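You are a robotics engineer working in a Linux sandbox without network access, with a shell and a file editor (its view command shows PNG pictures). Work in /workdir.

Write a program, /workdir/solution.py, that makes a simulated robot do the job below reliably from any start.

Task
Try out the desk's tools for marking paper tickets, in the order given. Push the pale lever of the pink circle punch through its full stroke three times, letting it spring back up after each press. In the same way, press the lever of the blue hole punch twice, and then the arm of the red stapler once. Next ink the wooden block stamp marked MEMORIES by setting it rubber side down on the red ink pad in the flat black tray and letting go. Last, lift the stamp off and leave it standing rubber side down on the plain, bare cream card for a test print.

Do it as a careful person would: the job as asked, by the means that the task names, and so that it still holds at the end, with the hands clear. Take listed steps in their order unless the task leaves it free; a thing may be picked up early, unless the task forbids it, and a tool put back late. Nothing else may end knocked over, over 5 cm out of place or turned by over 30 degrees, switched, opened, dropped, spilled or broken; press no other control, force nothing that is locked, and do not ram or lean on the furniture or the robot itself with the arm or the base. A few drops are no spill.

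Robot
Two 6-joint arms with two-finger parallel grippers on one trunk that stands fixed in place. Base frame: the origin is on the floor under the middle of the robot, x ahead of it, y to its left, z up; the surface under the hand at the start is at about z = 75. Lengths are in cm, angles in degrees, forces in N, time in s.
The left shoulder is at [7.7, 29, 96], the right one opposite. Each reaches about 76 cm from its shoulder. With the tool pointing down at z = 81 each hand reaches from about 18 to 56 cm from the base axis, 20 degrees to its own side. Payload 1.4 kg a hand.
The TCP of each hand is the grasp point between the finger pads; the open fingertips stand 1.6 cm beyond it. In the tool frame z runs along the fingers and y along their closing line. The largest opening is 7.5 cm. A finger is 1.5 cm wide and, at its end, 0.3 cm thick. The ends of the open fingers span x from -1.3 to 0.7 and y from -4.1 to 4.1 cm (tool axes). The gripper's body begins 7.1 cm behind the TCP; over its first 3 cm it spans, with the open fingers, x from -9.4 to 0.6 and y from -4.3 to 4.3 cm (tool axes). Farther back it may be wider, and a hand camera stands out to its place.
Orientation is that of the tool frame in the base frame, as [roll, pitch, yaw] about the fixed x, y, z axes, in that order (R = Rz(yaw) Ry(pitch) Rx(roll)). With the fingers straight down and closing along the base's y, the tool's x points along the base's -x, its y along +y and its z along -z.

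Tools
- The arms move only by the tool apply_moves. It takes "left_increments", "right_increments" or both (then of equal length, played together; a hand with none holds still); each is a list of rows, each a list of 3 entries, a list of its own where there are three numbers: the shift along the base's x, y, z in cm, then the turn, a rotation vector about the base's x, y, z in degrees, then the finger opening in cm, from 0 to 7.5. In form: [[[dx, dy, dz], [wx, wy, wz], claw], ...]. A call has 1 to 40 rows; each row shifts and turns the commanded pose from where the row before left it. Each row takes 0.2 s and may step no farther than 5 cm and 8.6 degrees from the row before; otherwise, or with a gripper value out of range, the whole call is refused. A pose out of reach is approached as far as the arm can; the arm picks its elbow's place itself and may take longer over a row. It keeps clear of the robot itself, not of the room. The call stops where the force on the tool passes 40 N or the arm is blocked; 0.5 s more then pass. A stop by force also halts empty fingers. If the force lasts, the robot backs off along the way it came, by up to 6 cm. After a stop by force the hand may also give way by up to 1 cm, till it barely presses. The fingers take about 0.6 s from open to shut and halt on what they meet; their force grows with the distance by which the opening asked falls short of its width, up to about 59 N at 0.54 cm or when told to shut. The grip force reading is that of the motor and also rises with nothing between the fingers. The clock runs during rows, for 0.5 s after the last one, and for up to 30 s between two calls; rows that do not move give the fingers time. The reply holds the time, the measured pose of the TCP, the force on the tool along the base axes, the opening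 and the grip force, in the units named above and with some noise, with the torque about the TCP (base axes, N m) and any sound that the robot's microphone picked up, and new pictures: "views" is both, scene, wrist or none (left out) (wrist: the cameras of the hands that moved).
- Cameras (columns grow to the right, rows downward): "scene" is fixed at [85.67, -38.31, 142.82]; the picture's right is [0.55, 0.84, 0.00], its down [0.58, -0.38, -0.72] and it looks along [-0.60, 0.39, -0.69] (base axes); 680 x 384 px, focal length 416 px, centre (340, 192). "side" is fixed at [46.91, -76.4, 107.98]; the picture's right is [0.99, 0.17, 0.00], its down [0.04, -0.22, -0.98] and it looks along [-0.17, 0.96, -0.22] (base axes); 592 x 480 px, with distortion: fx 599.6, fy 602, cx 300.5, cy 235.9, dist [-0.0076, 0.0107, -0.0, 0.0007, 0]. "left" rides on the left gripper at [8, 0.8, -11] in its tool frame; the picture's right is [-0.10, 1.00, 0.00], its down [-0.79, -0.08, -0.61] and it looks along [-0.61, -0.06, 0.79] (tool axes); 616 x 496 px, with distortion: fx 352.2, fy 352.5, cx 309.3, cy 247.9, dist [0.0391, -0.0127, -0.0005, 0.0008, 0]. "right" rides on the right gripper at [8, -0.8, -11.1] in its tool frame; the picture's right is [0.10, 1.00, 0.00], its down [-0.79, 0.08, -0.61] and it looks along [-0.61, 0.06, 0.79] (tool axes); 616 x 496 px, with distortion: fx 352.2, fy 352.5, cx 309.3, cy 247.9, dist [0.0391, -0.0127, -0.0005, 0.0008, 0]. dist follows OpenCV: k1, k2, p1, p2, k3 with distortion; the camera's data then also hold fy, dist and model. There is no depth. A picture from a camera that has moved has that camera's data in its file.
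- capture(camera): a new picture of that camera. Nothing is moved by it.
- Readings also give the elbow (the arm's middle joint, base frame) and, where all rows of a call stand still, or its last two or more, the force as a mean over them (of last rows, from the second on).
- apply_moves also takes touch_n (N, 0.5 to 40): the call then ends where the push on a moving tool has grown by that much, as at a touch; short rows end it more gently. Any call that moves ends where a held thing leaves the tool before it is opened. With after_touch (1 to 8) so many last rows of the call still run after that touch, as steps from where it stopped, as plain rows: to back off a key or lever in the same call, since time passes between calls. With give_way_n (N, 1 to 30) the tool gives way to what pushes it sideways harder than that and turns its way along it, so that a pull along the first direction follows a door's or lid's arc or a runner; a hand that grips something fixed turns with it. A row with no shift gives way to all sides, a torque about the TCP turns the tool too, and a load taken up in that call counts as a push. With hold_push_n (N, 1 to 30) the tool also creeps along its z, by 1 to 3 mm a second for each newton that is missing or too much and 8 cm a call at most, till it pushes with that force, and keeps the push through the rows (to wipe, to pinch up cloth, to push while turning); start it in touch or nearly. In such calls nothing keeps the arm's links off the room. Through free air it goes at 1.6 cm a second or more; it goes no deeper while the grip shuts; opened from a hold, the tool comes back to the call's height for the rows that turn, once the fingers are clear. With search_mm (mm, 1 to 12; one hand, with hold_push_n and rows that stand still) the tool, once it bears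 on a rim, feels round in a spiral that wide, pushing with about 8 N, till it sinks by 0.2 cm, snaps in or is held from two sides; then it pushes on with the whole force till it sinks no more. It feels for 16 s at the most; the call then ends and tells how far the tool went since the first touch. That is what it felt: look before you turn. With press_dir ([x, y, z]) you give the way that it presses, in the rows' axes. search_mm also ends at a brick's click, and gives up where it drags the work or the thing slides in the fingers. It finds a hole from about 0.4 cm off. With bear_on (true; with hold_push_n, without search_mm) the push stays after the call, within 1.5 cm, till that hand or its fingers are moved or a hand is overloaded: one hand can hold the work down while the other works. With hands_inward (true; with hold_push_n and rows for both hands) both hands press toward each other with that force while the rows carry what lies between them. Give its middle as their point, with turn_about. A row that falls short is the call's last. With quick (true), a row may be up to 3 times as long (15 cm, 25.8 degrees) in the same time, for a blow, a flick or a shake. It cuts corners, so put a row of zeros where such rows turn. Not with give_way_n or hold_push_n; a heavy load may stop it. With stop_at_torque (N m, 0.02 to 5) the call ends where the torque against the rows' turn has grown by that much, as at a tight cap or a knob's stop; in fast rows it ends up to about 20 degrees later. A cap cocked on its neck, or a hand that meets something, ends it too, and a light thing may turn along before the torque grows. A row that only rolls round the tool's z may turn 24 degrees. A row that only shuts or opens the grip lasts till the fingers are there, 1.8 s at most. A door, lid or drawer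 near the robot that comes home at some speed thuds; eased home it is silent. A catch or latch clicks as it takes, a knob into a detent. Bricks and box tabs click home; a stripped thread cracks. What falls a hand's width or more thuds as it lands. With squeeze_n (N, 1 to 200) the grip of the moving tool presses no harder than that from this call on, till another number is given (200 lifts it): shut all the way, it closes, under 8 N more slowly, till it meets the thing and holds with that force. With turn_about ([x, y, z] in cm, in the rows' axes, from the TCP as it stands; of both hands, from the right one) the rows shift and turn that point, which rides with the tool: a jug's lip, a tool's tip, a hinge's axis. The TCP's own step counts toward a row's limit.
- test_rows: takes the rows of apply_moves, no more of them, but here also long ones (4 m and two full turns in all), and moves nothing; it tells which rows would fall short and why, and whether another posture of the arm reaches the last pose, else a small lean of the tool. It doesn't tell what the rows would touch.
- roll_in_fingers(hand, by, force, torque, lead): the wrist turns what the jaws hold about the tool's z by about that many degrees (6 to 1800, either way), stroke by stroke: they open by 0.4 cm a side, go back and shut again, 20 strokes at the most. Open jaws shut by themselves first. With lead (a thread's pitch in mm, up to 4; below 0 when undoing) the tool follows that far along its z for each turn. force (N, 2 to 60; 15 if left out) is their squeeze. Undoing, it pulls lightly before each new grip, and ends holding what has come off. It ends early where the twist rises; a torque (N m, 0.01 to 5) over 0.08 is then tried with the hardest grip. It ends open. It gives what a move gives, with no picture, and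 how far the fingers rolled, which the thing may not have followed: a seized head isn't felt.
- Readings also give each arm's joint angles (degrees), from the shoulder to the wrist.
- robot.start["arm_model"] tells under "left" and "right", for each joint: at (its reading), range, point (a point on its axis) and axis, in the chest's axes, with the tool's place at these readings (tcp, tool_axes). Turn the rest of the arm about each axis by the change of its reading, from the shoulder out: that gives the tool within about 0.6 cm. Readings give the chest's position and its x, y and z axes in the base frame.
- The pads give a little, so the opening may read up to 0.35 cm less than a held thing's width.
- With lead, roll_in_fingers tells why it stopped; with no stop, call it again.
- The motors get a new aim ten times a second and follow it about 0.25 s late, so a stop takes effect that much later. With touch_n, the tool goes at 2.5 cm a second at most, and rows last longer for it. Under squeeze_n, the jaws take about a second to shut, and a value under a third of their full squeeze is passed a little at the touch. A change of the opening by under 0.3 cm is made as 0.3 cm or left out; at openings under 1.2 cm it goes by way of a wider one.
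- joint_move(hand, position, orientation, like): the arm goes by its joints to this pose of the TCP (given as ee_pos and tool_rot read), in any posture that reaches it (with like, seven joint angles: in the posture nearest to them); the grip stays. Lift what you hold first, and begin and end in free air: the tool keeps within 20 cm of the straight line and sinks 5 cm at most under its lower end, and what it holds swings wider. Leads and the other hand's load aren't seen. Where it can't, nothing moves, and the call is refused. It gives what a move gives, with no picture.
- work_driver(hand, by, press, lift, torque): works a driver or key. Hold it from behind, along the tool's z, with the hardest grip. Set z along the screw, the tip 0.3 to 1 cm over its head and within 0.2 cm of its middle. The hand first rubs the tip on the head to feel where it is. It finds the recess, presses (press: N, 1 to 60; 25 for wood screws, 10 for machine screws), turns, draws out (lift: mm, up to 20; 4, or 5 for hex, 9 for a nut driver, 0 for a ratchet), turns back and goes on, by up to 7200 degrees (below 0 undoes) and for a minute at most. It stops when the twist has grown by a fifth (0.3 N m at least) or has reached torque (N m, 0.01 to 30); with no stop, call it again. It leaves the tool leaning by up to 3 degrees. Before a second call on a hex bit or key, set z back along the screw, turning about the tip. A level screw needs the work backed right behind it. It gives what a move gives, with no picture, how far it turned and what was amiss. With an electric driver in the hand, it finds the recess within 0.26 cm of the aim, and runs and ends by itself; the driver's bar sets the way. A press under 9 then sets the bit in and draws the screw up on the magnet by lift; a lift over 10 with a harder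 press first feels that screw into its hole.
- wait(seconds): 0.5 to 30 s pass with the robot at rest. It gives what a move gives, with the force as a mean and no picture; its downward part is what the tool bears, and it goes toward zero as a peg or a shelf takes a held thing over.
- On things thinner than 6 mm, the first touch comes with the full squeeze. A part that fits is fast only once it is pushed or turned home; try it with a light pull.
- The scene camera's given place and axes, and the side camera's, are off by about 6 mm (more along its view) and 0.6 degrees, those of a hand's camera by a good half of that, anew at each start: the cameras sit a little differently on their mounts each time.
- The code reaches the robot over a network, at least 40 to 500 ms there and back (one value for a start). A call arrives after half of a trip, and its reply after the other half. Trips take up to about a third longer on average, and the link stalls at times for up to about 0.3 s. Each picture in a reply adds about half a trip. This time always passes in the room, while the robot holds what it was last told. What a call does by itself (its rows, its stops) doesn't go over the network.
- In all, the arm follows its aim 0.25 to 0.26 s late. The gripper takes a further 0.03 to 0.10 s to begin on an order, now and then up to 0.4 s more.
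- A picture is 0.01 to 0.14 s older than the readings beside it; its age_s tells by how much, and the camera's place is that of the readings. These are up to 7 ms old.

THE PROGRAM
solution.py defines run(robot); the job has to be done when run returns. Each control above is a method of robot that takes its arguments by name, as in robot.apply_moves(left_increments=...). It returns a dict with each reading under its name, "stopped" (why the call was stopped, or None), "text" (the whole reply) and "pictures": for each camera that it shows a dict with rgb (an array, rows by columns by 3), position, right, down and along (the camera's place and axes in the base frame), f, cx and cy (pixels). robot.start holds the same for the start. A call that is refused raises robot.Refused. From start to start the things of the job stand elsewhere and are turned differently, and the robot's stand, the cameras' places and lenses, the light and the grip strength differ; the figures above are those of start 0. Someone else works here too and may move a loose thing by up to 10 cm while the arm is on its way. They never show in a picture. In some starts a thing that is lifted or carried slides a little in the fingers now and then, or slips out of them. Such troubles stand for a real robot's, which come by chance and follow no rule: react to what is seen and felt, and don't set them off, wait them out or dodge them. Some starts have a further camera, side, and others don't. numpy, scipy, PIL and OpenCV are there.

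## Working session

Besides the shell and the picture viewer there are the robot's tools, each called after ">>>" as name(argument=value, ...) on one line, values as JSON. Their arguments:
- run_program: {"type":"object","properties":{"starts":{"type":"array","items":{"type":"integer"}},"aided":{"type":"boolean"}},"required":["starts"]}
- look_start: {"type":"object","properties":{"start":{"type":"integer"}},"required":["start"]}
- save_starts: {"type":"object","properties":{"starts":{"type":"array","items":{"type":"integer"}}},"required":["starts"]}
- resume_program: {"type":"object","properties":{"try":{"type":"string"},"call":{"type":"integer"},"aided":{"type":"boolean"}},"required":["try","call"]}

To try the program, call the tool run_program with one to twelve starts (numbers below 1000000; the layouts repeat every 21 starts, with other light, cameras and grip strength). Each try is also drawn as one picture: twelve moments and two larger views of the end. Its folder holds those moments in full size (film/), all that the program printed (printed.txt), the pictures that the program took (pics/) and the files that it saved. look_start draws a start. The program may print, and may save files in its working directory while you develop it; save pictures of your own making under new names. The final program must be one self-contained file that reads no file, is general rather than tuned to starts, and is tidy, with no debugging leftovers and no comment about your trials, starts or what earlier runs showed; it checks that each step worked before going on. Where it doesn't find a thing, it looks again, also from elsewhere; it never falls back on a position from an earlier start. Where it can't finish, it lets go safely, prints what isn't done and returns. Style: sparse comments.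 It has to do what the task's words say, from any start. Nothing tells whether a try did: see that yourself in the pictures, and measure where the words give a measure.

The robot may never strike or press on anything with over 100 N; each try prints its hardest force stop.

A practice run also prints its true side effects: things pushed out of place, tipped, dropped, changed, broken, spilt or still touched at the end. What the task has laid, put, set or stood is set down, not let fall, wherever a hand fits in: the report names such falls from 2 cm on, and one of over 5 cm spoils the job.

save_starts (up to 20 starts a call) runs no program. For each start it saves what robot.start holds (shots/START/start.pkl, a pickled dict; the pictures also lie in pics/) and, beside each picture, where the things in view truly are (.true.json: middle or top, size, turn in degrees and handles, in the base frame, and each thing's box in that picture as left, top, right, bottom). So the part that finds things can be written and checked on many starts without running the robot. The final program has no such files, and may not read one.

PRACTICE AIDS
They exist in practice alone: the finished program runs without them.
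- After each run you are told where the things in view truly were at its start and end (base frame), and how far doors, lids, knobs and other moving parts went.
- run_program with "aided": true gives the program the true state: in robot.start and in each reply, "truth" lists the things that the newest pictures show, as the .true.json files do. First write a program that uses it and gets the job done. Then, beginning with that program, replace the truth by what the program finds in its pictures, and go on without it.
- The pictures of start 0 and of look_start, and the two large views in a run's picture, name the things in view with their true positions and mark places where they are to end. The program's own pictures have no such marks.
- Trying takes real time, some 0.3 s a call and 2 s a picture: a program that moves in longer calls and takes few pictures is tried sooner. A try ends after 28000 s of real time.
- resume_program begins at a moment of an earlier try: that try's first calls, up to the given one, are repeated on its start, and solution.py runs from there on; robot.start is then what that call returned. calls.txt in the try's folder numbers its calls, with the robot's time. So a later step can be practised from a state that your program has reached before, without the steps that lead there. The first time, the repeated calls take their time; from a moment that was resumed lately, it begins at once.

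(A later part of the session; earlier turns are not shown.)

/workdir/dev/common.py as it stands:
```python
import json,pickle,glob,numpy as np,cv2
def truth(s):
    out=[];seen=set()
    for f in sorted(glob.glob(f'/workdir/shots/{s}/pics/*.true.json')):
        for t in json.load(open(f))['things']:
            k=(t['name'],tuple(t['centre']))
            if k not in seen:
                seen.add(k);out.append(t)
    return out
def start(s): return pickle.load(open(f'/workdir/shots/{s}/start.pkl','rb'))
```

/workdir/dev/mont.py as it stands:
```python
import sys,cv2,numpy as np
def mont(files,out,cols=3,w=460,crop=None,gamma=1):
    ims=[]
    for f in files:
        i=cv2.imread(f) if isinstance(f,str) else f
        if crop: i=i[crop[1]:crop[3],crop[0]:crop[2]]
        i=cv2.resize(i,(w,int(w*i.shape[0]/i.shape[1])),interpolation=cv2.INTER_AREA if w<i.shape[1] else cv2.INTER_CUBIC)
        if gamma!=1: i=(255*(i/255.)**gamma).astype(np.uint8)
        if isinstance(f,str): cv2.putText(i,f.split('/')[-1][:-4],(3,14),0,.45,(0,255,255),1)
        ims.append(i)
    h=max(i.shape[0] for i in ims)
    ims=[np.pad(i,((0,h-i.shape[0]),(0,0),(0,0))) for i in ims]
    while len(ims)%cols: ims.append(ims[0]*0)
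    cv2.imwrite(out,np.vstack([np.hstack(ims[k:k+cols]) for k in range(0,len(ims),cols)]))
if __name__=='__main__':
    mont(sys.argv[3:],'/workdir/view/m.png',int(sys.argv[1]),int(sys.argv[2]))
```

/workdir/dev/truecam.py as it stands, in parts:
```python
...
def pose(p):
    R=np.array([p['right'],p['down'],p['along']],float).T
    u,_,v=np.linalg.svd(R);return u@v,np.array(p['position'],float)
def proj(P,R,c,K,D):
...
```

>>> run_program(starts=[7], aided=true)

```text
start 7: the program ran to its end; ended at 132 s after 62 calls; force stops 0; side effects: none; picture: runs/005_start7/film.png
truly, at the start (base frame, cm): punch lever middle [39.5, -5.0, 80.8], turned to -14.0 degrees (shut -14.0, open 0.0); hole punch lever middle [38.0, -22.0, 80.8], turned to -0.0 degrees (shut 0.0, open 16.0); stapler arm middle [37.0, 9.9, 79.1], turned to -0.0 degrees (shut 0.0, open 9.0); rubber stamp middle [25.3, 17.0, 76.2], turned -167.0 degrees; red ink pad middle [40.5, 27.8, 75.8], turned 56.0 degrees; card middle [52.9, -11.8, 75.0], turned -51.0 degrees; punch ram middle [39.0, -5.0, 78.8], slid to 1.22 (shut -0.1, open 1.4); card strip middle [36.2, -7.0, 76.2], turned -90.0 degrees; circle punch middle [37.8, -5.0, 77.5], turned -90.0 degrees; hole punch middle [39.0, -22.0, 76.9], turned -90.0 degrees; stapler middle [37.0, 10.0, 76.6], turned -90.0 degrees; self-adhesive button middle [57.1, 27.5, 75.4], turned -70.0 degrees; short piece of twine middle [59.1, 28.7, 75.3]; heart sticker middle [60.3, 25.0, 75.2], turned -90.0 degrees; long piece of twine middle [62.8, 16.9, 75.5]; scrapbook page middle [64.6, 23.0, 75.2], turned -95.0 degrees
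truly, at the end (base frame, cm): punch lever middle [39.5, -5.0, 80.8], turned to -14.0 degrees (shut -14.0, open 0.0); hole punch lever middle [38.0, -22.0, 80.8], turned to -0.0 degrees (shut 0.0, open 16.0); stapler arm middle [37.0, 9.9, 79.1], turned to -0.0 degrees (shut 0.0, open 9.0); rubber stamp middle [25.3, 17.0, 76.2], turned -167.0 degrees; red ink pad middle [40.5, 27.8, 75.8], turned 56.0 degrees; card middle [52.9, -11.8, 75.0], turned -51.0 degrees; hole punch middle [39.0, -22.0, 76.9], turned -90.0 degrees; card strip middle [53.0, -36.5, 75.0], turned -93.0 degrees; stapler middle [37.0, 10.0, 76.6], turned -90.0 degrees; card strip middle [36.2, -7.0, 76.2], turned -90.0 degrees; self-adhesive button middle [57.1, 27.5, 75.4], turned -70.0 degrees; punch ram middle [39.0, -5.0, 78.8], slid to 1.22 (shut -0.1, open 1.4); short piece of twine middle [59.1, 28.7, 75.3]; circle punch middle [37.8, -5.0, 77.5], turned -90.0 degrees; film strip paper middle [54.3, 54.0, 75.0], its own corners [[51.6, 54.8, 75.0], [52.7, 51.6, 75.0], [57.0, 53.1, 75.0], [56.0, 56.3, 75.0]], 100% lying open; heart sticker middle [60.3, 25.0, 75.2], turned -90.0 degrees
truly, parts that move: punch lever turns from -14 (shut) to 0 (open) degrees: -14 at the start, -14 to -14 on the way, -14 at the end; hole punch lever turns from 0 (shut) to 16 (open) degrees: -0 at the start, -0 to -0 on the way, -0 at the end; stapler arm turns from 0 (shut) to 9 (open) degrees: -0 at the start, -0 to -0 on the way, -0 at the end; punch ram slides from -1 (shut) to 14 (open) mm: 12.2 at the start, 12.2 to 12.2 on the way, 12.2 at the end
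 7.51  
38.173137661526304 0 t 29.2 p [37.65 -4.14 90.08] rot [179.8, -0.4, -141.7] F [-1.8 -2.9 -1.4] w 7.51  
-31.826862338473696 10 t 34.2 p [36.69 -3.43 90.18] rot [-179.9, 9.9, 148.3] F [ 2.9  2.5 -0.6] w 7.51  
-11.826862338473696 37 t 38.0 p [26.73 -1.95 92.88] rot [-180.0, 37.0, 168.3] F [1.6 3.9 1.3] w 7.51  
38.173137661526304 37 t 42.4 p [ 28.35 -11.38  92.9 ] rot [179.6, 37.4, -142.1] F [1.5 1.2 0.7] w 7.51  
88.17313766152631 37 t 46.8 p [ 36.58 -16.38  92.9 ] rot [179.9, 37.0, -91.9] F [-2.1 -0.3 -0.5] w 7.51  
108.17313766152631 10 t 50.5 p [37.61 -7.07 90.2 ] rot [-179.9, 9.9, -71.7] F [-3.3 -2.4  0.4] w 7.51  
-32.82854179141253 0 t 58.6 p [37.13  8.89 89.38] rot [180.0, 0.4, 147.0] F [ 0.   1.  -0.5] w 7.51  
-102.82854179141253 10 t 63.5 p [36.53 11.95 89.22] rot [179.8, 9.9, 77.0] F [ 1.5 -1.7 -0.9] w 7.51  
-82.82854179141253 37 t 67.4 p [34.91 21.22 92.18] rot [179.5, 37.3, 96.9] F [ 2.4 -0.9  0.6] w 7.51  
-32.82854179141253 37 t 71.7 p [26.88 15.54 91.98] rot [-179.5, 37.1, 147.2] F [1.1 1.2 2. ] w 7.51  
17.171458208587467 37 t 76.2 p [26.27  5.82 91.87] rot [179.6, 36.7, -162.9] F [ 1.4  1.9 -0.7] w 7.51  
37.17145820858747 10 t 80.0 p [36.02  8.3  89.17] rot [179.6, 9.8, -143.0] F [-2.9  1.7 -0.1] w 7.51  
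-3.648703599700657 0 t 84.1 p [40.99 26.95 88.67] rot [179.9, 0.2, 176.2] F [-0.9 -0.3  0.7] w 7.51  
-73.64870359970065 10 t 89.0 p [39.3  29.31 88.57] rot [179.8, 9.7, 106.3] F [ 3.5 -0.6  0.9] w 7.51  
-53.64870359970066 37 t 92.9 p [32.98 36.6  91.31] rot [179.6, 37.2, 126.2] F [-0.3  0.   0.6] w 7.51  
-3.648703599700657 37 t 97.3 p [29.21 27.6  91.17] rot [-179.7, 37.4, 176.7] F [2.1 1.1 0.1] w 7.51  
46.35129640029934 37 t 101.7 p [33.16 18.98 91.16] rot [-179.9, 36.7, -133.3] F [-1.1  1.2 -0.2] w 7.51  
66.35129640029935 10 t 105.5 p [40.57 25.74 88.32] rot [179.9, 9.9, -113.8] F [-5.   1.5  0.1] w 7.51  
-33.963227694806264 0 t 111.3 p [25.24 16.1  89.08] rot [180.0, 0.3, 146.1] F [ 2.4 -1.6  0. ] w 7.51  
-103.96322769480626 10 t 116.3 p [24.85 18.98 88.98] rot [179.9, 9.9, 75.9] F [-0.7  0.   0.9] w 7.51  
-83.96322769480626 20 t 119.9 p [23.74 23.89 92.26] rot [-179.9, 19.8, 95.9] F [ 1.8 -0.6  1.2] w 7.51  
-33.963227694806264 20 t 123.7 p [20.08 21.19 92.36] rot [-179.5, 20.7, 133.5] F [2.3 0.5 0.5] w 7.51  
16.036772305193736 20 t 126.4 p [20.07 21.19 92.35] rot [-179.5, 20.7, 133.4] F [2.3 0.2 1.7] w 7.51  
36.036772305193736 10 t 128.9 p [20.06 21.19 92.34] rot [-179.5, 20.7, 133.4] F [ 1.6 -0.1  1.4] w 7.51
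```

```bash
cd /workdir/runs/005_start7/pics; python3 -c "
import sys;sys.path.insert(0,'/workdir/dev')
from mont import *
import glob
f=sorted(glob.glob('*right.png'))[1:]+sorted(glob.glob('*left.png'))[1:]
print(f)
mont(f[:18],'/workdir/view/m.png',3,480,crop=(140,0,476,250),gamma=.75)
"
```

```text
['002_right.png', '005_right.png', '007_right.png', '010_right.png', '013_right.png', '015_right.png', '018_right.png', '021_right.png', '023_right.png', '026_right.png', '029_right.png', '031_right.png', '036_left.png', '038_left.png', '041_left.png', '044_left.png', '046_left.png', '049_left.png', '052_left.png', '054_left.png', '057_left.png', '060_left.png', '062_left.png', '065_left.png', '068_left.png', '070_left.png', '073_left.png', '076_left.png', '078_left.png', '080_left.png']
```

View /workdir/view/m.png

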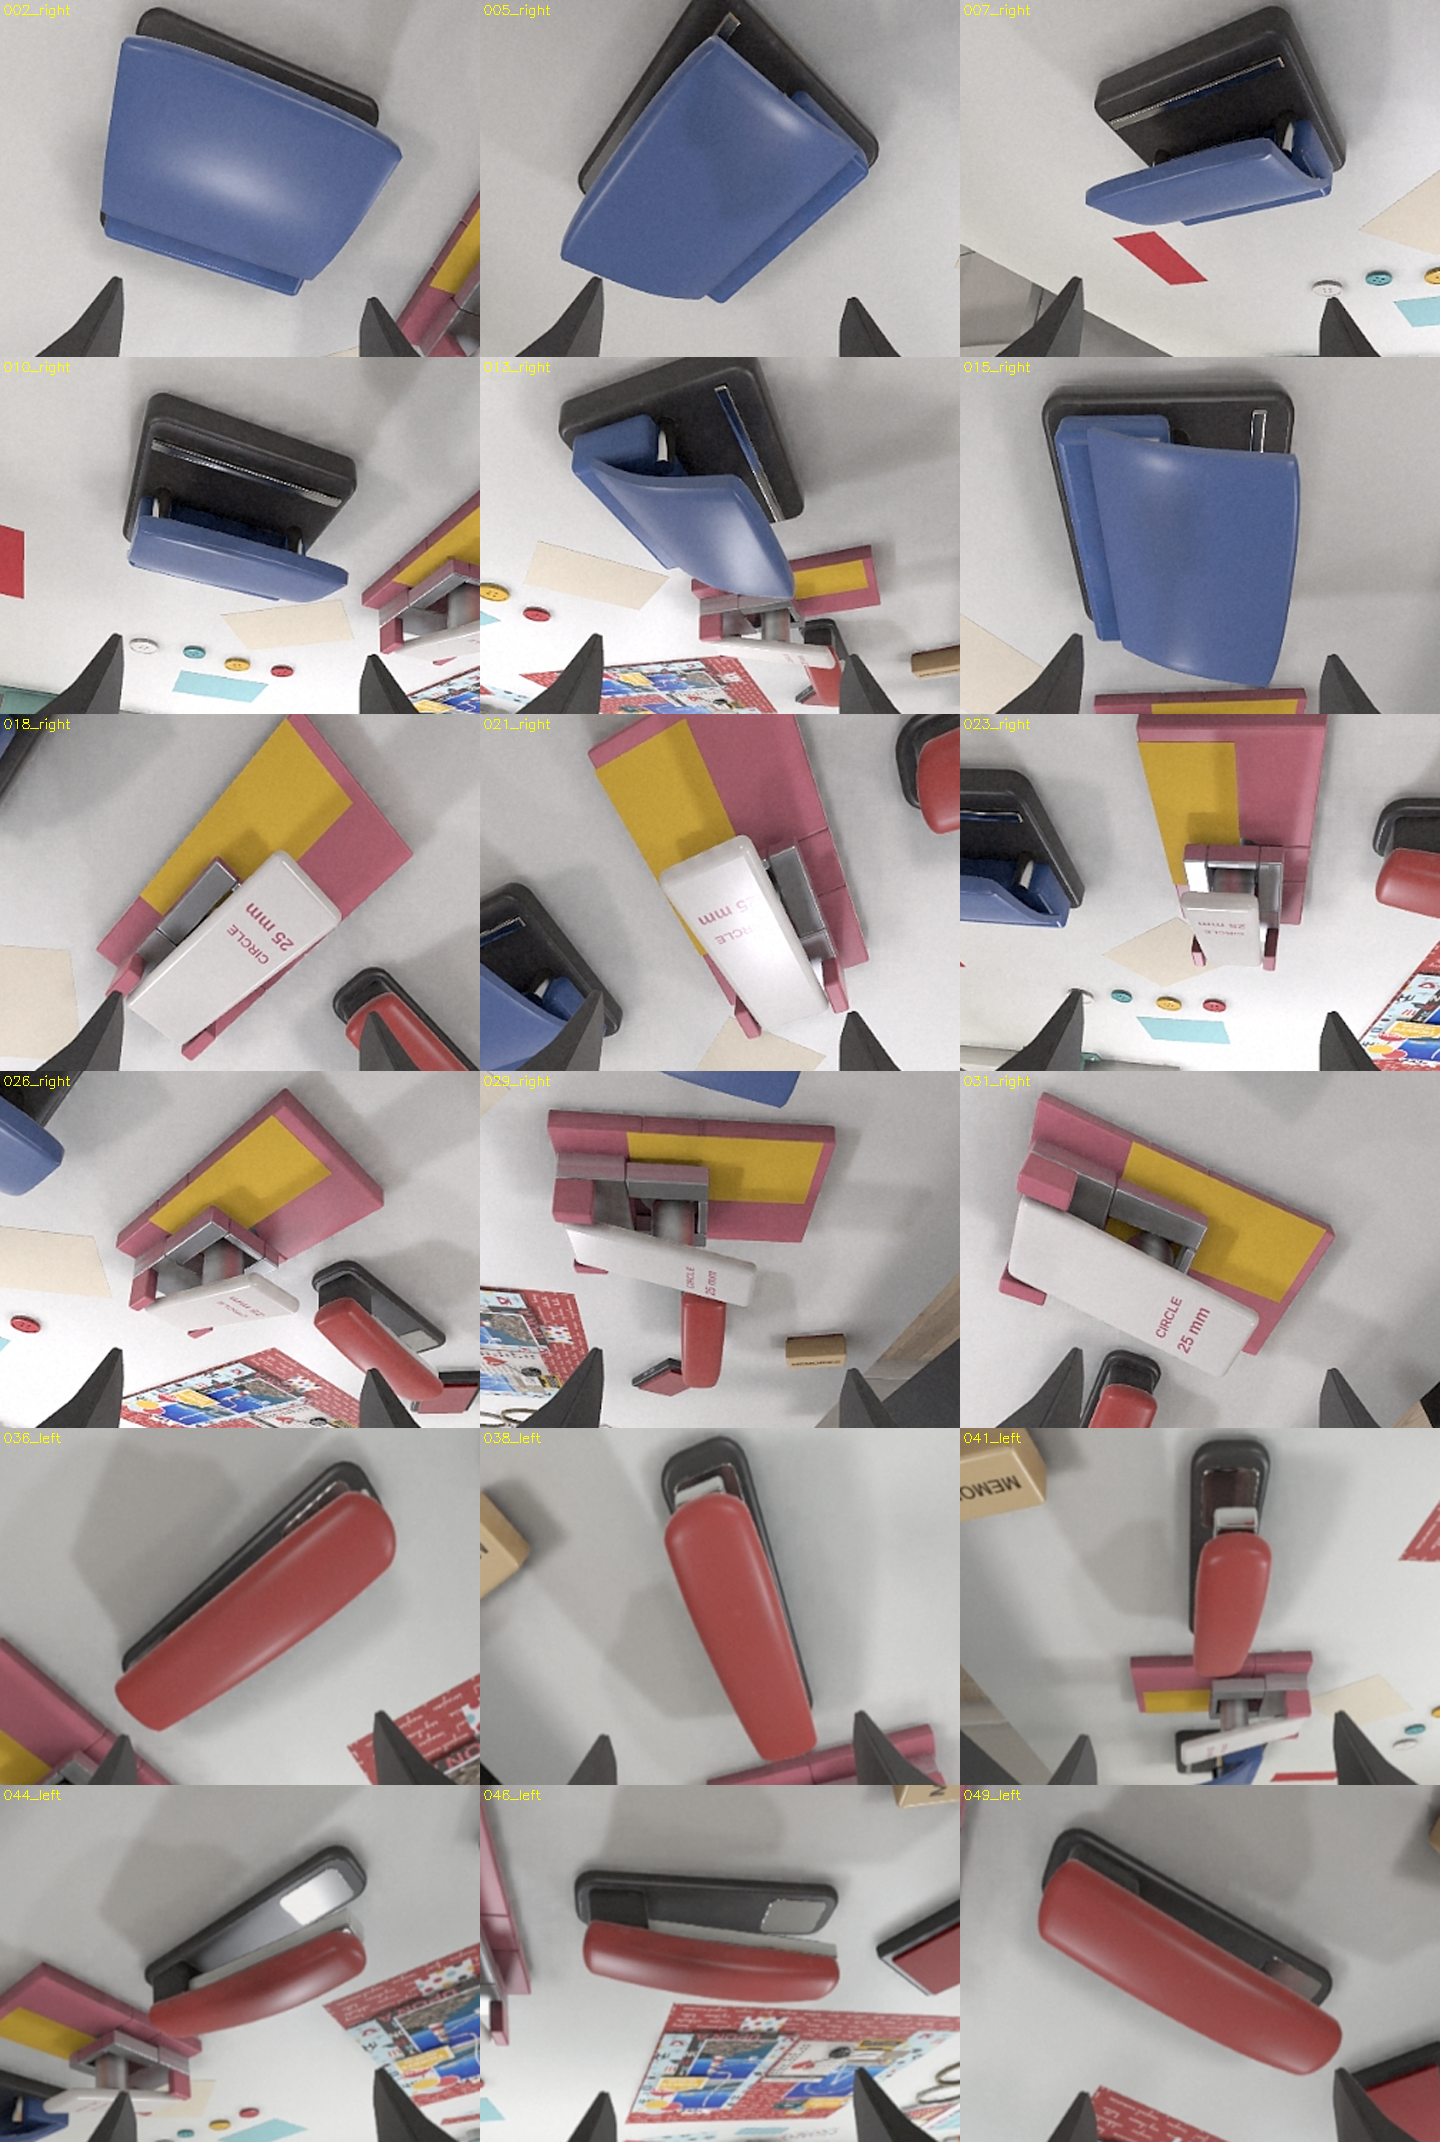

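```bash
cd /workdir/dev; cat > vis.py <<'E'
import cv2
import numpy as np
from scipy.spatial.transform import Rotation

DESK = 75.0
UP = np.array([0.0, 0.0, 1.0])


def turn(rotvec):
    return Rotation.from_rotvec(rotvec).as_matrix()


def yawed(degrees):
    return turn(UP * np.radians(degrees))


def unit(v):
    return v / max(np.linalg.norm(v), 1e-9)


def ramp(x, zero, one):
    return np.clip((x - zero) / (one - zero), 0, 1)


def block(x0, x1, half, z0, z1, cut=0.0):
    """Corners of a box that is symmetric in y, with its upright edges cut off."""
    plan = [(x0, half - cut), (x0 + cut, half), (x1 - cut, half), (x1, half - cut)]
    return np.unique([(x, s * y, z) for x, y in plan for s in (-1, 1) for z in (z0, z1)], axis=0)


def mirrored(*points):
    return np.unique([(x, s * y, z) for x, y, z in points for s in (-1, 1)], axis=0)


class View:
    def __init__(self, picture, tcp=None):
        self.rgb = np.asarray(picture["rgb"])
        self.size = np.array(self.rgb.shape[1::-1])
        axes = np.array([picture["right"], picture["down"], picture["along"]], float).T
        self.axes = Rotation.from_matrix(axes).as_matrix()
        self.place = np.array(picture["position"], float)
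        self.focal = np.array([picture["f"], picture.get("fy", picture["f"])])
        self.centre = np.array([picture["cx"], picture["cy"]])
        self.radial = np.array(picture.get("dist", [0, 0]), float)[:2]
        self.on_hand = tcp is not None
        self.pivot = tcp if self.on_hand else self.place
        self.doubt = np.repeat([0.07, 0.45] if self.on_hand else [0.008, 0.5], 3)
        self.free = np.ones(self.rgb.shape[:2], np.uint8)
        self._colours = None

    def project(self, points, error=None):
        points = np.asarray(points, float)
        if error is not None:
            points = (points - self.pivot - error[3:]) @ turn(error[:3]) + self.pivot
        local = (points - self.place) @ self.axes
        xy = np.clip(local[..., :2] / np.maximum(local[..., 2:], 0.5), -20, 20)
        r2 = np.minimum((xy ** 2).sum(-1, keepdims=True), 1.5)
        return xy * (1 + self.radial[0] * r2 + self.radial[1] * r2 ** 2) * self.focal + self.centre

    def hide(self, points, margin):
        hull = cv2.convexHull(np.round(self.project(points)).astype(np.int32))
        cv2.fillConvexPoly(self.free, hull, 0)
        cv2.polylines(self.free, [hull], True, 0, 2 * margin)

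    def colour(self, name):
        if self._colours is None:
            self._colours = self._classify()
        return self._colours[name]

    def _classify(self):
        log = np.log(cv2.GaussianBlur(self.rgb.astype(np.float32), (0, 0), 0.8) + 4)
        chroma = log[..., [0, 2]] - log[..., [1]]
        light = log.max(-1)
        grid = np.mgrid[15:80:0.8, -50:60:0.8].reshape(2, -1).T
        uv = np.round(self.project(np.c_[grid, np.full(len(grid), DESK)])).astype(int)
        uv = uv[((uv >= 0) & (uv < self.size)).all(1)]
        uv = uv[self.free[uv[:, 1], uv[:, 0]] > 0]
        if len(uv) < 50:
            uv = np.mgrid[0:self.size[0]:8, 0:self.size[1]:8].reshape(2, -1).T
        c, l = cv2.blur(chroma, (5, 5))[uv[:, 1], uv[:, 0]], light[uv[:, 1], uv[:, 0]]
        plain = (l > np.percentile(l, 75) - 0.5) & (np.abs(c).max(1) < 0.25)
        if plain.sum() < 20:
            plain[:] = True
        c, l, uv = c[plain], l[plain], uv[plain]
        basis = np.c_[np.ones(len(uv)), uv / self.size - 0.5]
        coef = np.r_[[np.median(c, 0)], np.zeros((2, 2))]
        for width in (0.04, 0.03, 0.02, 0.02):
            w = np.exp(-((c - basis @ coef) ** 2).sum(1) / (2 * width ** 2)) + 1e-6
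            coef = np.linalg.solve(basis.T * w @ basis + np.diag([0, 1, 1]) * w.sum() * 0.005, basis.T * w @ c)
        cols, rows = np.meshgrid(*(np.arange(n, dtype=np.float32) / n - 0.5 for n in self.size))
        chroma -= (coef[0] + cols[..., None] * coef[1] + rows[..., None] * coef[2]).astype(np.float32)
        light -= np.float32(np.median(l))
        u, v = chroma[..., 0], chroma[..., 1]
        self.u,self.v,self.l=u,v,light
        hue, strength = np.degrees(np.arctan2(v, u)), np.hypot(u, v)
        soft = cv2.GaussianBlur(chroma, (0, 0), 1.0)
        tint, off_tint = soft @ np.float32([0.5, -0.87]), np.abs(soft @ np.float32([0.87, 0.5]))
        lit = ramp(light, -1.7, -1.2)

        def around(middle, half, edge):
            return ramp(np.abs(hue - middle), half + edge, half - edge)

        yellow = around(-75, 15, 5) * ramp(strength, 0.35, 0.7)
        out = {
            "blue": around(122, 35, 10) * ramp(strength, 0.12, 0.35) * lit,
            "red": around(-3, 12, 4) * ramp(strength, 0.2, 0.55) * lit,
            "pink": np.maximum(around(16, 10, 4) * ramp(strength, 0.15, 0.45), yellow) * lit,
            "wood": around(-58, 17, 6) * ramp(strength, 0.12, 0.26) * ramp(strength, 0.95, 0.7) * lit,
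            "cream": ramp(tint, 0.015, 0.075) * ramp(tint, 0.24, 0.16) * ramp(off_tint, 0.07, 0.035) * ramp(light, -0.8, -0.5),
            "dark": ramp(light, -0.45, -0.95) * ramp(strength, 0.45, 0.25),
            "pale": ramp(light, -0.95, -0.45) * ramp(strength, 0.3, 0.12),
        }
        return {name: m.astype(np.float32) for name, m in out.items()}
E
cat > t_col.py <<'E'
import sys
from common import *;from vis import *;from mont import mont
COL={'blue':(255,80,0),'red':(0,0,255),'pink':(200,80,255),'wood':(0,140,200),'cream':(120,255,120),'dark':(60,60,60)}
def paint(v):
    o=np.zeros(v.rgb.shape,np.float32)+200
    for k,c in COL.items():
        m=v.colour(k)[...,None];o=o*(1-m)+m*np.float32(c)
    return o.astype(np.uint8)
if __name__=='__main__':
    ims=[]
    for s in map(int,sys.argv[2:]):
        ims.append(paint(View(start(s)['pictures'][sys.argv[1]])))
    mont(ims,'../view/m.png',3,450)
E
python3 t_col.py scene 1 2 3 5 6 10 11 14 16
```

```text
(no output)
```

View /workdir/view/m.png

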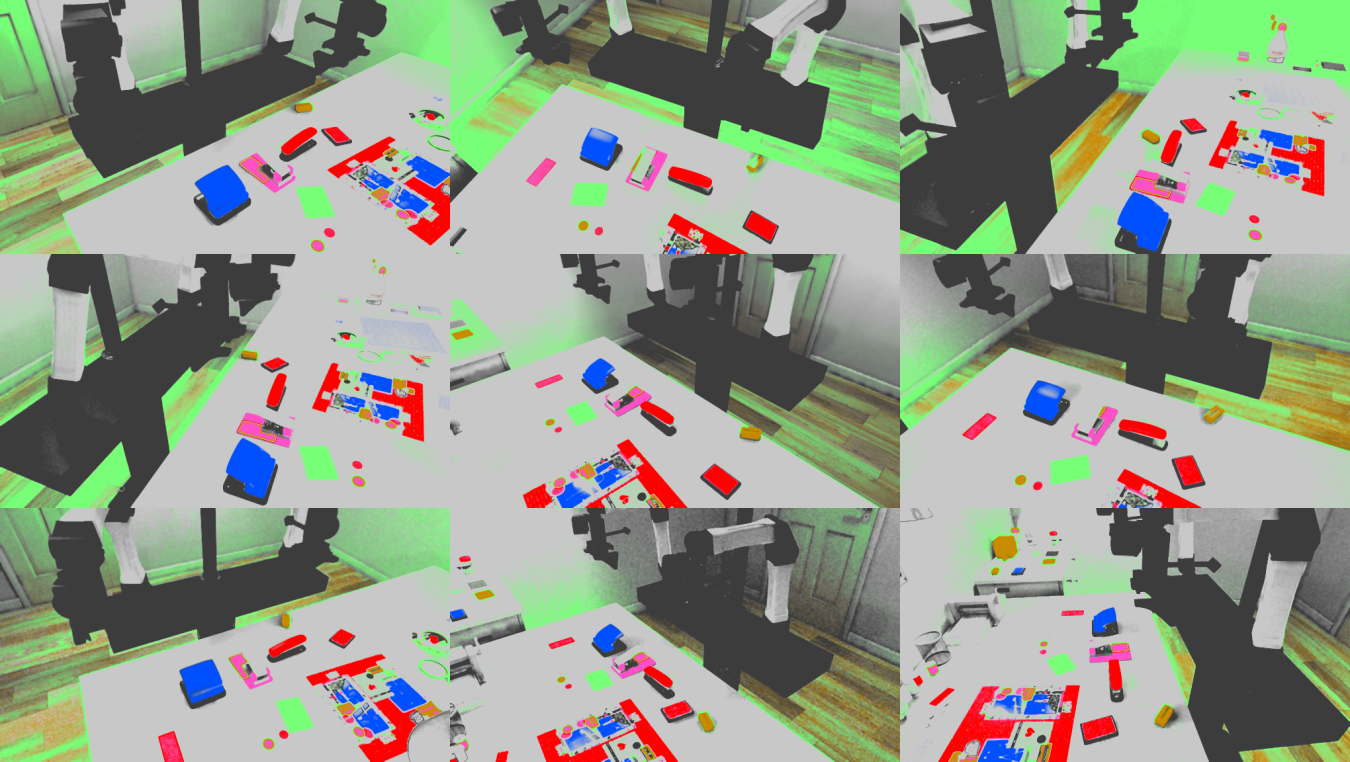

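```bash
cd /workdir/dev; cat > fit.py <<'E'
from vis import *


def sample(image, uv):
    uv = np.asarray(uv, np.float32)
    return cv2.remap(image, uv[..., 0], uv[..., 1], cv2.INTER_LINEAR, borderValue=0)


class Sighting:
    """A shape at a pose: its origin is the middle of its underside."""

    def __init__(self, shape, place, axes, score=0.0, errors=()):
        self.shape, self.place, self.axes = shape, np.array(place, float), axes
        self.score, self.errors = score, errors

    @property
    def yaw(self):
        return np.degrees(np.arctan2(self.axes[1, 0], self.axes[0, 0]))

    def at(self, points):
        return np.asarray(points, float) @ self.axes.T + self.place

    def nudged(self, x):
        return Sighting(self.shape, self.at(x[3:6]), self.axes @ turn(x[:3]))

    def drawn(self, view, error):
        """The parts' outlines in the picture, and an image of which part shows where."""
        label = np.full(view.free.shape, 255, np.uint8)
        outlines = []
        for k, (_, points) in enumerate(self.shape.parts):
            uv = view.project(self.at(points), error).astype(np.float32)
            ring = cv2.convexHull(uv, returnPoints=False)[:, 0]
            cv2.fillConvexPoly(label, np.round(uv[ring] * 8).astype(np.int32), k, shift=3)
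            outlines.append((points[ring], uv[ring]))
        return outlines, label


def edges(thing, view, error, reach):
    """Points on the thing's outlines, their normals, and where the picture shows that edge."""
    outlines, label = thing.drawn(view, error)
    names = [name for name, _ in thing.shape.parts]
    scale = view.focal[0] / np.linalg.norm(thing.place - view.place)
    span = int(np.clip(reach * scale, 3, 40))
    depth = int(np.clip(0.35 * scale, 2, 5))
    steps = np.arange(-span - depth, span + depth) + 0.5
    found = []
    for k, (points, uv) in enumerate(outlines):
        if names[k] is None or len(uv) < 3:
            continue
        along = np.roll(uv, -1, 0) - uv
        run = np.r_[0, np.cumsum(np.linalg.norm(along, axis=1) + 1e-6)]
        marks = np.linspace(0, run[-1], int(np.clip(run[-1] / 3, 12, 120)), endpoint=False)
        i = np.searchsorted(run, marks, "right") - 1
        share = ((marks - run[i]) / np.diff(run)[i])[:, None]
        body = points[i] * (1 - share) + np.roll(points, -1, 0)[i] * share
        spot = view.project(thing.at(body), error)
        normal = np.c_[along[i, 1], -along[i, 0]] / np.diff(run)[i, None]
        ok = ((spot > 4) & (spot < view.size - 5)).all(1)
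        body, spot, normal = body[ok], spot[ok], normal[ok]
        inner, outer = (label[tuple(np.round(spot + s * normal).astype(int).T[::-1])] for s in (-2, 2))
        for other in np.unique(outer[inner == k]):
            beyond = "desk" if other == 255 else names[other]
            if beyond in (None, names[k]) or k < other < 255 or (names[k], beyond) == ("pale", "desk"):
                continue
            pick = (inner == k) & (outer == other)
            line = spot[pick, None] + steps[:, None] * normal[pick, None]
            profile = sample(view.colour(names[k]), line)
            if beyond != "desk":
                profile = (profile - sample(view.colour(beyond), line)) / 2
            total = np.pad(np.cumsum(profile, 1), ((0, 0), (1, 0)))
            drop = (2 * total[:, depth:-depth] - total[:, :-2 * depth] - total[:, 2 * depth:]) / depth
            blind = np.pad(np.cumsum(sample(view.free, line) == 0, 1), ((0, 0), (1, 0)))
            drop[blind[:, 2 * depth:] > blind[:, :-2 * depth]] = 0
            offsets = np.arange(-span, span + 1)
            best = np.argmax(drop * (1 - 0.4 * (offsets / span) ** 2), 1)
            peak = drop[np.arange(len(best)), best]
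            near = np.maximum(drop - 0.6 * peak[:, None], 0) * (np.abs(offsets - offsets[best, None]) <= depth)
            shift = near @ offsets / (near.sum(1) + 1e-9)
            found.append(np.c_[body[pick], normal[pick], spot[pick] + shift[:, None] * normal[pick], peak][peak > 0.25])
    return (np.vstack(found) if found else np.zeros((0, 8))), span


def match(thing, view, error):
    """How well the picture's colours agree with the thing, and what share of it is in sight."""
    outlines, label = thing.drawn(view, error)
    whole = cv2.contourArea(cv2.convexHull(np.vstack([uv for _, uv in outlines])))
    inside = (label < 255).astype(np.uint8)
    x, y, w, h = cv2.boundingRect(inside)
    if w * h < 20:
        return 0.0, 0.0
    rim = int(np.clip(0.9 * view.focal[0] / np.linalg.norm(thing.place - view.place), 4, 16))
    box = np.s_[max(y - rim, 0):y + h + rim, max(x - rim, 0):x + w + rim]
    label, inside, free = label[box], inside[box], view.free[box] > 0
    gap = cv2.distanceTransform(1 - inside, cv2.DIST_L2, 3)
    ring = (gap > 1.5) & (gap <= rim) & free
    sums = {}
    for k, (name, _) in enumerate(thing.shape.parts):
        if name:
            values = view.colour(name)[box][(label == k) & free]
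            sums[name] = sums.get(name, 0) + np.array([values.sum(), len(values)])
    main = thing.shape.colour
    if sums[main][1] < 12 or ring.sum() < 12:
        return 0.0, 0.0
    weights = np.array([np.sqrt(n) for _, n in sums.values()])
    agree = weights @ [s / max(n, 1) for s, n in sums.values()] / weights.sum()
    score = min(agree, sums[main][0] / sums[main][1] + 0.1) - view.colour(main)[box][ring].mean()
    return score, min(1.0, (inside * free).sum() / (0.85 * whole))


RESTING = np.array([1e-4, 1e-4, 1.0, 10.0, 10.0, 1e-2])


def refine(thing, views, doubt=RESTING, reaches=(2.0, 1.5, 1.0, 0.7, 0.4, 0.3), errors=None):
    """Fits the thing's pose, and each camera's own error, to the edges in the pictures."""
    sigma = np.concatenate([doubt] + [view.doubt for view in views])
    x = np.zeros(len(sigma))
    if errors is not None:
        x[6:] = np.concatenate(errors)
    for reach in reaches:
        seen = [edges(thing.nudged(x), view, x[6 * k + 6:6 * k + 12], reach) for k, view in enumerate(views)]
        for _ in range(2):
            info, pull = np.diag(sigma ** -2), -x / sigma ** 2
            for k, (view, (e, span)) in enumerate(zip(views, seen)):
                if len(e) < 6:
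                    continue

                def miss(y):
                    return ((view.project(thing.nudged(y).at(e[:, :3]), y[6:]) - e[:, 5:7]) * e[:, 3:5]).sum(1)

                own = np.r_[0:6, 6 * k + 6:6 * k + 12]
                r = miss(x[own])
                slope = np.array([(miss(x[own] + d) - r) * 1e4 for d in np.eye(12) * 1e-4]).T
                noise = max(1.0, span / 4)
                w = e[:, 7] / (1 + (r / noise) ** 2) / noise ** 2 * min(1.0, 60 / len(e))
                info[np.ix_(own, own)] += slope.T * w @ slope
                pull[own] -= slope.T * w @ r
            x += np.linalg.solve(info, pull)
    fitted = thing.nudged(x)
    fitted.errors = x[6:].reshape(-1, 6)
    marks = np.array([match(fitted, view, error) for view, error in zip(views, fitted.errors)])
    fitted.score = marks[:, 0] @ marks[:, 1] / max(marks[:, 1].sum(), 0.6)
    fitted.marks=marks
    return fitted
E
cat > shapes.py <<'E'
from fit import *
class Shape:
    def __init__(s,colour,parts): s.colour,s.parts=colour,parts
P0={
'circle punch':dict(bx0=-7.35,bx1=7.35,bh=4.2,bz=1.2, l0x=-7.1,l0z=4.7,l1x=3.7,l1z=7.4,lh=1.8,l0xb=-6.9,l0zb=3.9,l1xb=3.9,l1zb=6.6),
'hole punch':dict(bx0=-5.25,bx1=5.25,bh=5.75,bz=1.4,cut=.5,hx0=-4.7,hx1=-.9,hh=5.,hz=3.7,ax=-3.4,ay=5.,az=3.8,mx=.3,my=5.4,mz=6.,mx2=0.,mz2=6.6,ex=4.9,ey=5.3,ez=7.,ex2=5.3,ez2=7.7,mxl=.5,mzl=5.5),
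'stapler':dict(bx0=-7.5,bx1=7.5,bh=1.9,bz=.8,cut=.7,ax=-7.2,ay=1.3,az=2.4,ax2=-6.9,ay2=.9,az2=3.7,mx=0.,my=1.7,mz=4.4,my2=.8,mz2=5.2,ex=6.8,ey=1.1,ez=4.4,ex2=6.,ey2=.9,ez2=5.7,fx=5.5,fy=1.7,fz=4.4),
'red ink pad':dict(bx=4.5,bh=3.1,bz=1.1,cut=.15,px=3.9,ph=2.5,pz=1.55),
'rubber stamp':dict(bx=3.,bh=1.5,z0=.3,z1=2.5,cut=.1),
'card':dict(bx=5.25,bh=3.7)}
def make(n,p):
    class p_: pass
    p_.__dict__; q=type('q',(),p)
    if n=='circle punch':
        return Shape('pink',[('pink',block(q.bx0,q.bx1,q.bh,0,q.bz)),(None,block(-7.35,1.2,2.7,1.2,2.9)),(None,block(-7.35,-5,2.7,2.9,5.1)),(None,block(-5,.2,1.6,2.9,5)),
          ('pale',mirrored((q.l0x,q.lh,q.l0z),(q.l1x,q.lh,q.l1z),(q.l0xb,q.lh,q.l0zb),(q.l1xb,q.lh,q.l1zb)))])
    if n=='hole punch':
        return Shape('blue',[('dark',block(q.bx0,q.bx1,q.bh,0,q.bz,q.cut)),('blue',block(q.hx0,q.hx1,q.hh,q.bz,q.hz,.25)),
          ('blue',mirrored((q.ax,q.ay,q.az),(q.mx,q.my,q.mz),(q.mx2,2.5,q.mz2),(q.mxl,q.my,q.mzl))),
          ('blue',mirrored((q.mx,q.my,q.mz),(q.mx2,2.5,q.mz2),(q.mxl,q.my,q.mzl),(q.ex,q.ey,q.ez),(q.ex2,2.5,q.ez2)))])
    if n=='stapler':
        return Shape('red',[('dark',block(q.bx0,q.bx1,q.bh,0,q.bz,q.cut)),(None,block(3.2,6.6,1.2,.8,.9)),(None,block(-6.8,-3.8,1.3,.8,2.6)),
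          ('red',mirrored((q.ax,q.ay,q.az),(q.ax2,q.ay2,q.az2),(q.mx,q.my,q.mz),(q.mx,q.my2,q.mz2),(q.ex,q.ey,q.ez),(q.ex2,q.ey2,q.ez2),(q.fx,q.fy,q.fz)))])
    if n=='red ink pad':
        return Shape('red',[('dark',block(-q.bx,q.bx,q.bh,0,q.bz,q.cut)),('red',block(-q.px,q.px,q.ph,q.bz,q.pz))])
    if n=='rubber stamp':
        return Shape('wood',[('wood',block(-q.bx,q.bx,q.bh,q.z0,q.z1,q.cut))])
    if n=='card':
        return Shape('cream',[('cream',block(-q.bx,q.bx,q.bh,0,0))])
def true_pose(n,t):
    yaw=t['yaw']+{'circle punch':-90,'hole punch':-90,'stapler':180}.get(n,0)
    return np.array([t['centre'][0],t['centre'][1],t['foot_top_z'][0]]),yawed(yaw)
def overlay(im,thing,view,err,z=1):
    for (n,_),(p,uv) in zip(thing.shape.parts,thing.drawn(view,err)[0]):
        cv2.polylines(im,[np.round((uv+.5)*z*8-4).astype(np.int32)],True,(0,255,0) if n else (0,255,255),1,cv2.LINE_AA,3)
MOUNT={'left':np.array([8,.8,-11.]),'right':np.array([8,-.8,-11.1])}
def hand_parts(w):
    out=[]
    for s in (-1,1):
        out.append(np.array([(x,s*(w/2+y),z) for x,y,z in [(.45,0,1.6),(.45,.35,1.6),(-.7,0,1.6),(-.7,.35,1.6),(.7,0,-2),(.7,1.2,-2),(-3.5,0,-2),(-3.5,1.2,-2)]]))
        out.append(np.array([(x,s*(w/2+y),z) for x,y,z in [(.7,0,-2),(.7,1.2,-2),(-3.5,0,-2),(-3.5,1.2,-2),(.9,0,-6),(.9,2.6,-6),(-8,0,-6),(-8,2.6,-6)]]))
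    out.append(block(-9.4,.9,max(w/2+2.6,4.5),-10,-5.6))
    return out
def wrist_view(pic,h,w=7.5):
    A=Rotation.from_matrix(np.array([pic['right'],pic['down'],pic['along']]).T).as_matrix()
    s=1 if h=='left' else -1
    M=Rotation.from_matrix(np.array([[-.1*s,.995,0],[-.786,-.079*s,-.613],[-.61,-.061*s,.79]]).T).as_matrix()
    R=A@M.T;tcp=np.array(pic['position'])-R@MOUNT[h]
    v=View(pic,tcp);v.R=R;v.tcp=tcp
    for p in hand_parts(w): v.hide(p@R.T+tcp,6)
    return v
def loadpic(f):
    import json
    p=json.load(open(f[:-4]+'.json'));p['rgb']=cv2.imread(f)[:,:,::-1].copy();return p
E
cat > calib.py <<'E'
import glob,json,sys
from common import *;from shapes import *;from mont import mont
from scipy.optimize import least_squares
np.set_printoptions(precision=2,suppress=True,linewidth=200)
T={t['name']:t for t in truth(7)}
V=[wrist_view(loadpic(f),f.split('_')[-1][:-4]) for f in sorted(glob.glob('../runs/005_start7/pics/*right.png')+glob.glob('../runs/005_start7/pics/*left.png'))[2:-2]]
P={k:dict(v) for k,v in P0.items()}
E=[np.zeros(6) for v in V]
def things(): return {n:Sighting(make(n,P[n]),*true_pose(n,T[n])) for n in P}
def ordered(n,p): return make(n,p)
for it,reach in enumerate((2,1.5,1,.7,.5,.4,.3,.3,.3)):
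    th=things();obs=[]
    for k,v in enumerate(V):
        for n,t in th.items():
            if np.linalg.norm(t.place-v.place)>45: continue
            e,span=edges(t,v,E[k],reach)
            if len(e)>10: obs.append((k,n,e,span))
    # camera errors
    for k,v in enumerate(V):
        o=[x for x in obs if x[0]==k]
        def f(x): return np.r_[np.concatenate([((v.project(th[n].at(e[:,:3]),x)-e[:,5:7])*e[:,3:5]).sum(1)/max(1,sp/4) for _,n,e,sp in o]),x/v.doubt]
        E[k]=least_squares(f,E[k],loss='cauchy').x
    if it<3: continue
    for n in P:
        o=[x for x in obs if x[1]==n];keys=list(P[n]);x0=np.array([P0[n][k] for k in keys]);xc=np.array([P[n][k] for k in keys])
        # each edge point follows the model's vertices: use signed distance to the part hulls
        base=make(n,P[n]);assign=[]
        def sd(uv,q):
            h=cv2.convexHull(uv.astype(np.float32),returnPoints=False)[:,0];a=uv[h];d=np.roll(a,-1,0)-a;nn=np.c_[d[:,1],-d[:,0]];nn/=np.linalg.norm(nn,axis=1)[:,None]+1e-9
            return ((q[:,None]-a)*nn).sum(-1).max(1)
        for k,_,e,sp in o:
            q=V[k].project(th[n].at(e[:,:3]),E[k])
            assign.append(np.argmin([np.abs(sd(V[k].project(th[n].at(p),E[k]),q))+(0 if c else 99) for c,p in base.parts],0))
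        def g(x):
            sh=make(n,dict(zip(keys,x)));r=[]
            for (k,_,e,sp),a in zip(o,assign):
                for j,(c,p) in enumerate(sh.parts):
                    if (a==j).any(): r.append(sd(V[k].project(th[n].at(p),E[k]),e[a==j,5:7]))
            return np.r_[np.concatenate(r),(x-x0)/.1]
        r=least_squares(g,xc,loss='soft_l1',diff_step=None,max_nfev=6);P[n]=dict(zip(keys,map(float,r.x)))
        if it==8: print(n,{k:round(v,2) for k,v in P[n].items()},'medres',np.median(np.abs(r.fun)).round(2))
json.dump(P,open('P.json','w'))
for v,e in zip(V,E): print(v.tcp,np.degrees(e[:3]),np.degrees(v.R.T@e[:3]),e[3:],v.R.T@e[3:])
ims=[]
for k in (0,4,6,10,13,16,19,21,24):
    im=V[k].rgb[:,:,::-1].copy();im[V[k].free==0]+=np.uint8([40,0,0])
    for t in things().values(): overlay(im,t,V[k],E[k])
    ims.append(im[:330,60:560])
mont(ims,'../view/m.png',3,500)
E
time python3 calib.py
```

```text
circle punch {'bx0': -7.31, 'bx1': 7.28, 'bh': 4.12, 'bz': 1.13, 'l0x': -7.12, 'l0z': 4.91, 'l1x': 3.49, 'l1z': 7.38, 'lh': 1.8, 'l0xb': -6.89, 'l0zb': 3.87, 'l1xb': 3.51, 'l1zb': 6.58} medres 0.32
hole punch {'bx0': -5.11, 'bx1': 5.23, 'bh': 5.7, 'bz': 1.62, 'cut': 0.61, 'hx0': -4.31, 'hx1': -0.22, 'hh': 5.06, 'hz': 3.62, 'ax': -3.06, 'ay': 5.39, 'az': 3.78, 'mx': 0.33, 'my': 5.29, 'mz': 6.16, 'mx2': -0.01, 'mz2': 6.39, 'ex': 4.53, 'ey': 5.46, 'ez': 6.84, 'ex2': 4.87, 'ez2': 6.7, 'mxl': 0.56, 'mzl': 5.31} medres 0.45
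stapler {'bx0': -7.45, 'bx1': 7.42, 'bh': 1.9, 'bz': 0.56, 'cut': 0.81, 'ax': -7.13, 'ay': 1.73, 'az': 3.17, 'ax2': -6.93, 'ay2': 1.26, 'az2': 4.13, 'mx': 0.7, 'my': 1.86, 'mz': 4.88, 'my2': 0.92, 'mz2': 5.71, 'ex': 6.82, 'ey': 0.65, 'ez': 4.55, 'ex2': 6.31, 'ey2': 1.38, 'ez2': 5.59, 'fx': 5.84, 'fy': 1.72, 'fz': 4.72} medres 0.43
red ink pad {'bx': 4.43, 'bh': 3.13, 'bz': 1.21, 'cut': 0.35, 'px': 3.81, 'ph': 2.39, 'pz': 1.63} medres 0.53
rubber stamp {'bx': 2.98, 'bh': 1.47, 'z0': 0.33, 'z1': 2.18, 'cut': 0.19} medres 0.33
card {'bx': 5.27, 'bh': 3.72} medres 0.19
[ 39.36 -21.13  89.69] [0.09 2.54 0.51] [-0.68  2.45 -0.51] [-0.13 -0.43  0.83] [ 0.23 -0.39 -0.83]
[ 38.73 -19.95  89.53] [-0.54  3.06  0.21] [ 2.77  1.25 -0.69] [-0.43 -0.02  0.52] [ 0.13 -0.36 -0.55]
[ 30.08 -14.7   92.28] [-3.1   3.18  0.19] [ 3.38  0.72 -2.79] [-0.41 -0.5   0.07] [-0.02 -0.64 -0.08]
[ 27.8  -23.92  92.38] [-1.27  3.19  1.32] [-0.42  3.4  -1.34] [-0.48 -0.44 -0.26] [ 0.62 -0.32 -0.14]
[ 33.15 -31.99  92.11] [2.64 1.63 0.97] [-2.7  -1.62  0.79] [-0.01 -0.04  0.34] [-0.17 -0.01 -0.3 ]
[ 37.94 -23.82  89.54] [0.71 2.87 0.29] [-2.94 -0.38  0.22] [ 0.12 -0.77  0.43] [ 0.66 -0.2  -0.56]
[37.54 -4.23 90.03] [-1.73  2.45  0.26] [-0.15  3.   -0.25] [ 0.34 -1.26  0.52] [ 0.51 -1.2  -0.52]
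[36.56 -3.43 90.13] [-2.28  2.62  0.53] [ 3.18  1.02 -1.09] [-0.25 -0.97  0.3 ] [-0.35 -0.96 -0.25]
[26.61 -1.98 92.83] [-7.4   8.54 -1.85] [ 8.3   6.85 -3.9 ] [1.58 4.19 1.12] [-1.22  4.43 -0.47]
[ 28.25 -11.42  92.82] [-2.73  2.26  1.14] [-0.07  3.47 -1.35] [-0.18 -1.35 -0.56] [ 1.11 -0.95 -0.15]
[ 36.48 -16.43  92.82] [0.4  2.67 0.53] [-2.46 -0.31  1.18] [ 0.16 -0.96  0.15] [ 0.67 -0.19 -0.7 ]
[37.55 -7.14 90.17] [-1.99  2.37  0.3 ] [-2.88  1.14  0.2 ] [ 0.62 -1.58  0.75] [ 1.54 -0.1  -1.03]
[37.14  8.89 89.46] [ 2.04  0.22 -1.14] [-1.59  1.3   1.15] [-0.3   0.79  0.32] [ 0.68  0.5  -0.32]
[36.64 12.   89.27] [ 2.27  0.17 -1.24] [0.87 2.17 1.12] [-0.04  1.06  0.3 ] [ 0.96 -0.27 -0.47]
[34.99 21.3  92.21] [ 1.73  0.34 -0.86] [0.62 1.76 0.62] [-0.49  0.72 -0.01] [ 0.62 -0.39 -0.46]
[26.85 15.57 92.  ] [ 2.75 -0.6  -0.85] [-1.6   1.    2.26] [-0.68  0.96 -0.64] [ 1.25  0.44 -0.15]
[26.23  5.81 91.89] [ 3.91 -2.02 -0.57] [-2.17 -3.11  2.31] [-0.51  0.31 -0.59] [0.67 0.45 0.24]
[36.03  8.26 89.24] [ 3.1  -0.01 -1.31] [-2.21 -1.89  1.7 ] [-0.54 -0.15  0.21] [ 0.48  0.21 -0.29]
[40.98 26.96 88.75] [ 0.63  0.58 -1.72] [-0.59  0.62  1.72] [-0.63  0.    0.7 ] [ 0.62 -0.04 -0.7 ]
[39.34 29.37 88.63] [ 1.82  0.6  -1.16] [0.25 1.92 1.14] [-0.54  0.36  0.7 ] [ 0.38 -0.41 -0.77]
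[33.   36.66 91.31] [ 1.32  0.51 -0.32] [-0.11  1.36  0.49] [-1.02 -0.05  0.48] [ 0.16 -0.85 -0.73]
[29.19 27.6  91.21] [2.32 0.11 0.18] [-1.95  0.24  1.26] [-0.99 -0.29 -0.52] [ 1.09 -0.34 -0.18]
[33.11 18.9  91.17] [ 4.21  0.03 -0.41] [-2.08 -3.05  2.06] [-0.46 -0.63 -0.18] [ 0.73 -0.1  -0.32]
[40.6  25.68 88.4 ] [ 2.45  1.65 -1.03] [-2.28 -1.59  1.43] [-0.17 -0.89  0.43] [ 0.8  -0.2  -0.57]
[25.27 16.14 89.15] [ 3.08 -0.35 -1.09] [-2.75  1.42  1.1 ] [-0.42  0.56  0.44] [ 0.66  0.23 -0.44]
[24.94 19.01 89.04] [ 2.28 -0.2  -1.34] [0.58 2.26 1.26] [0.05 1.11 0.27] [ 1.02 -0.22 -0.45]
[23.76 23.98 92.3 ] [ 2.86  0.69 -1.29] [0.8  2.92 1.08] [-0.15  0.56  0.33] [ 0.43 -0.09 -0.5 ]
[20.08 21.21 92.4 ] [ 3.13 -0.66 -0.37] [-2.34  1.82  1.26] [-0.73  0.59 -0.18] [ 0.93 -0.13 -0.16]
real	0m29.254s
user	0m36.411s
sys	0m0.923s
```

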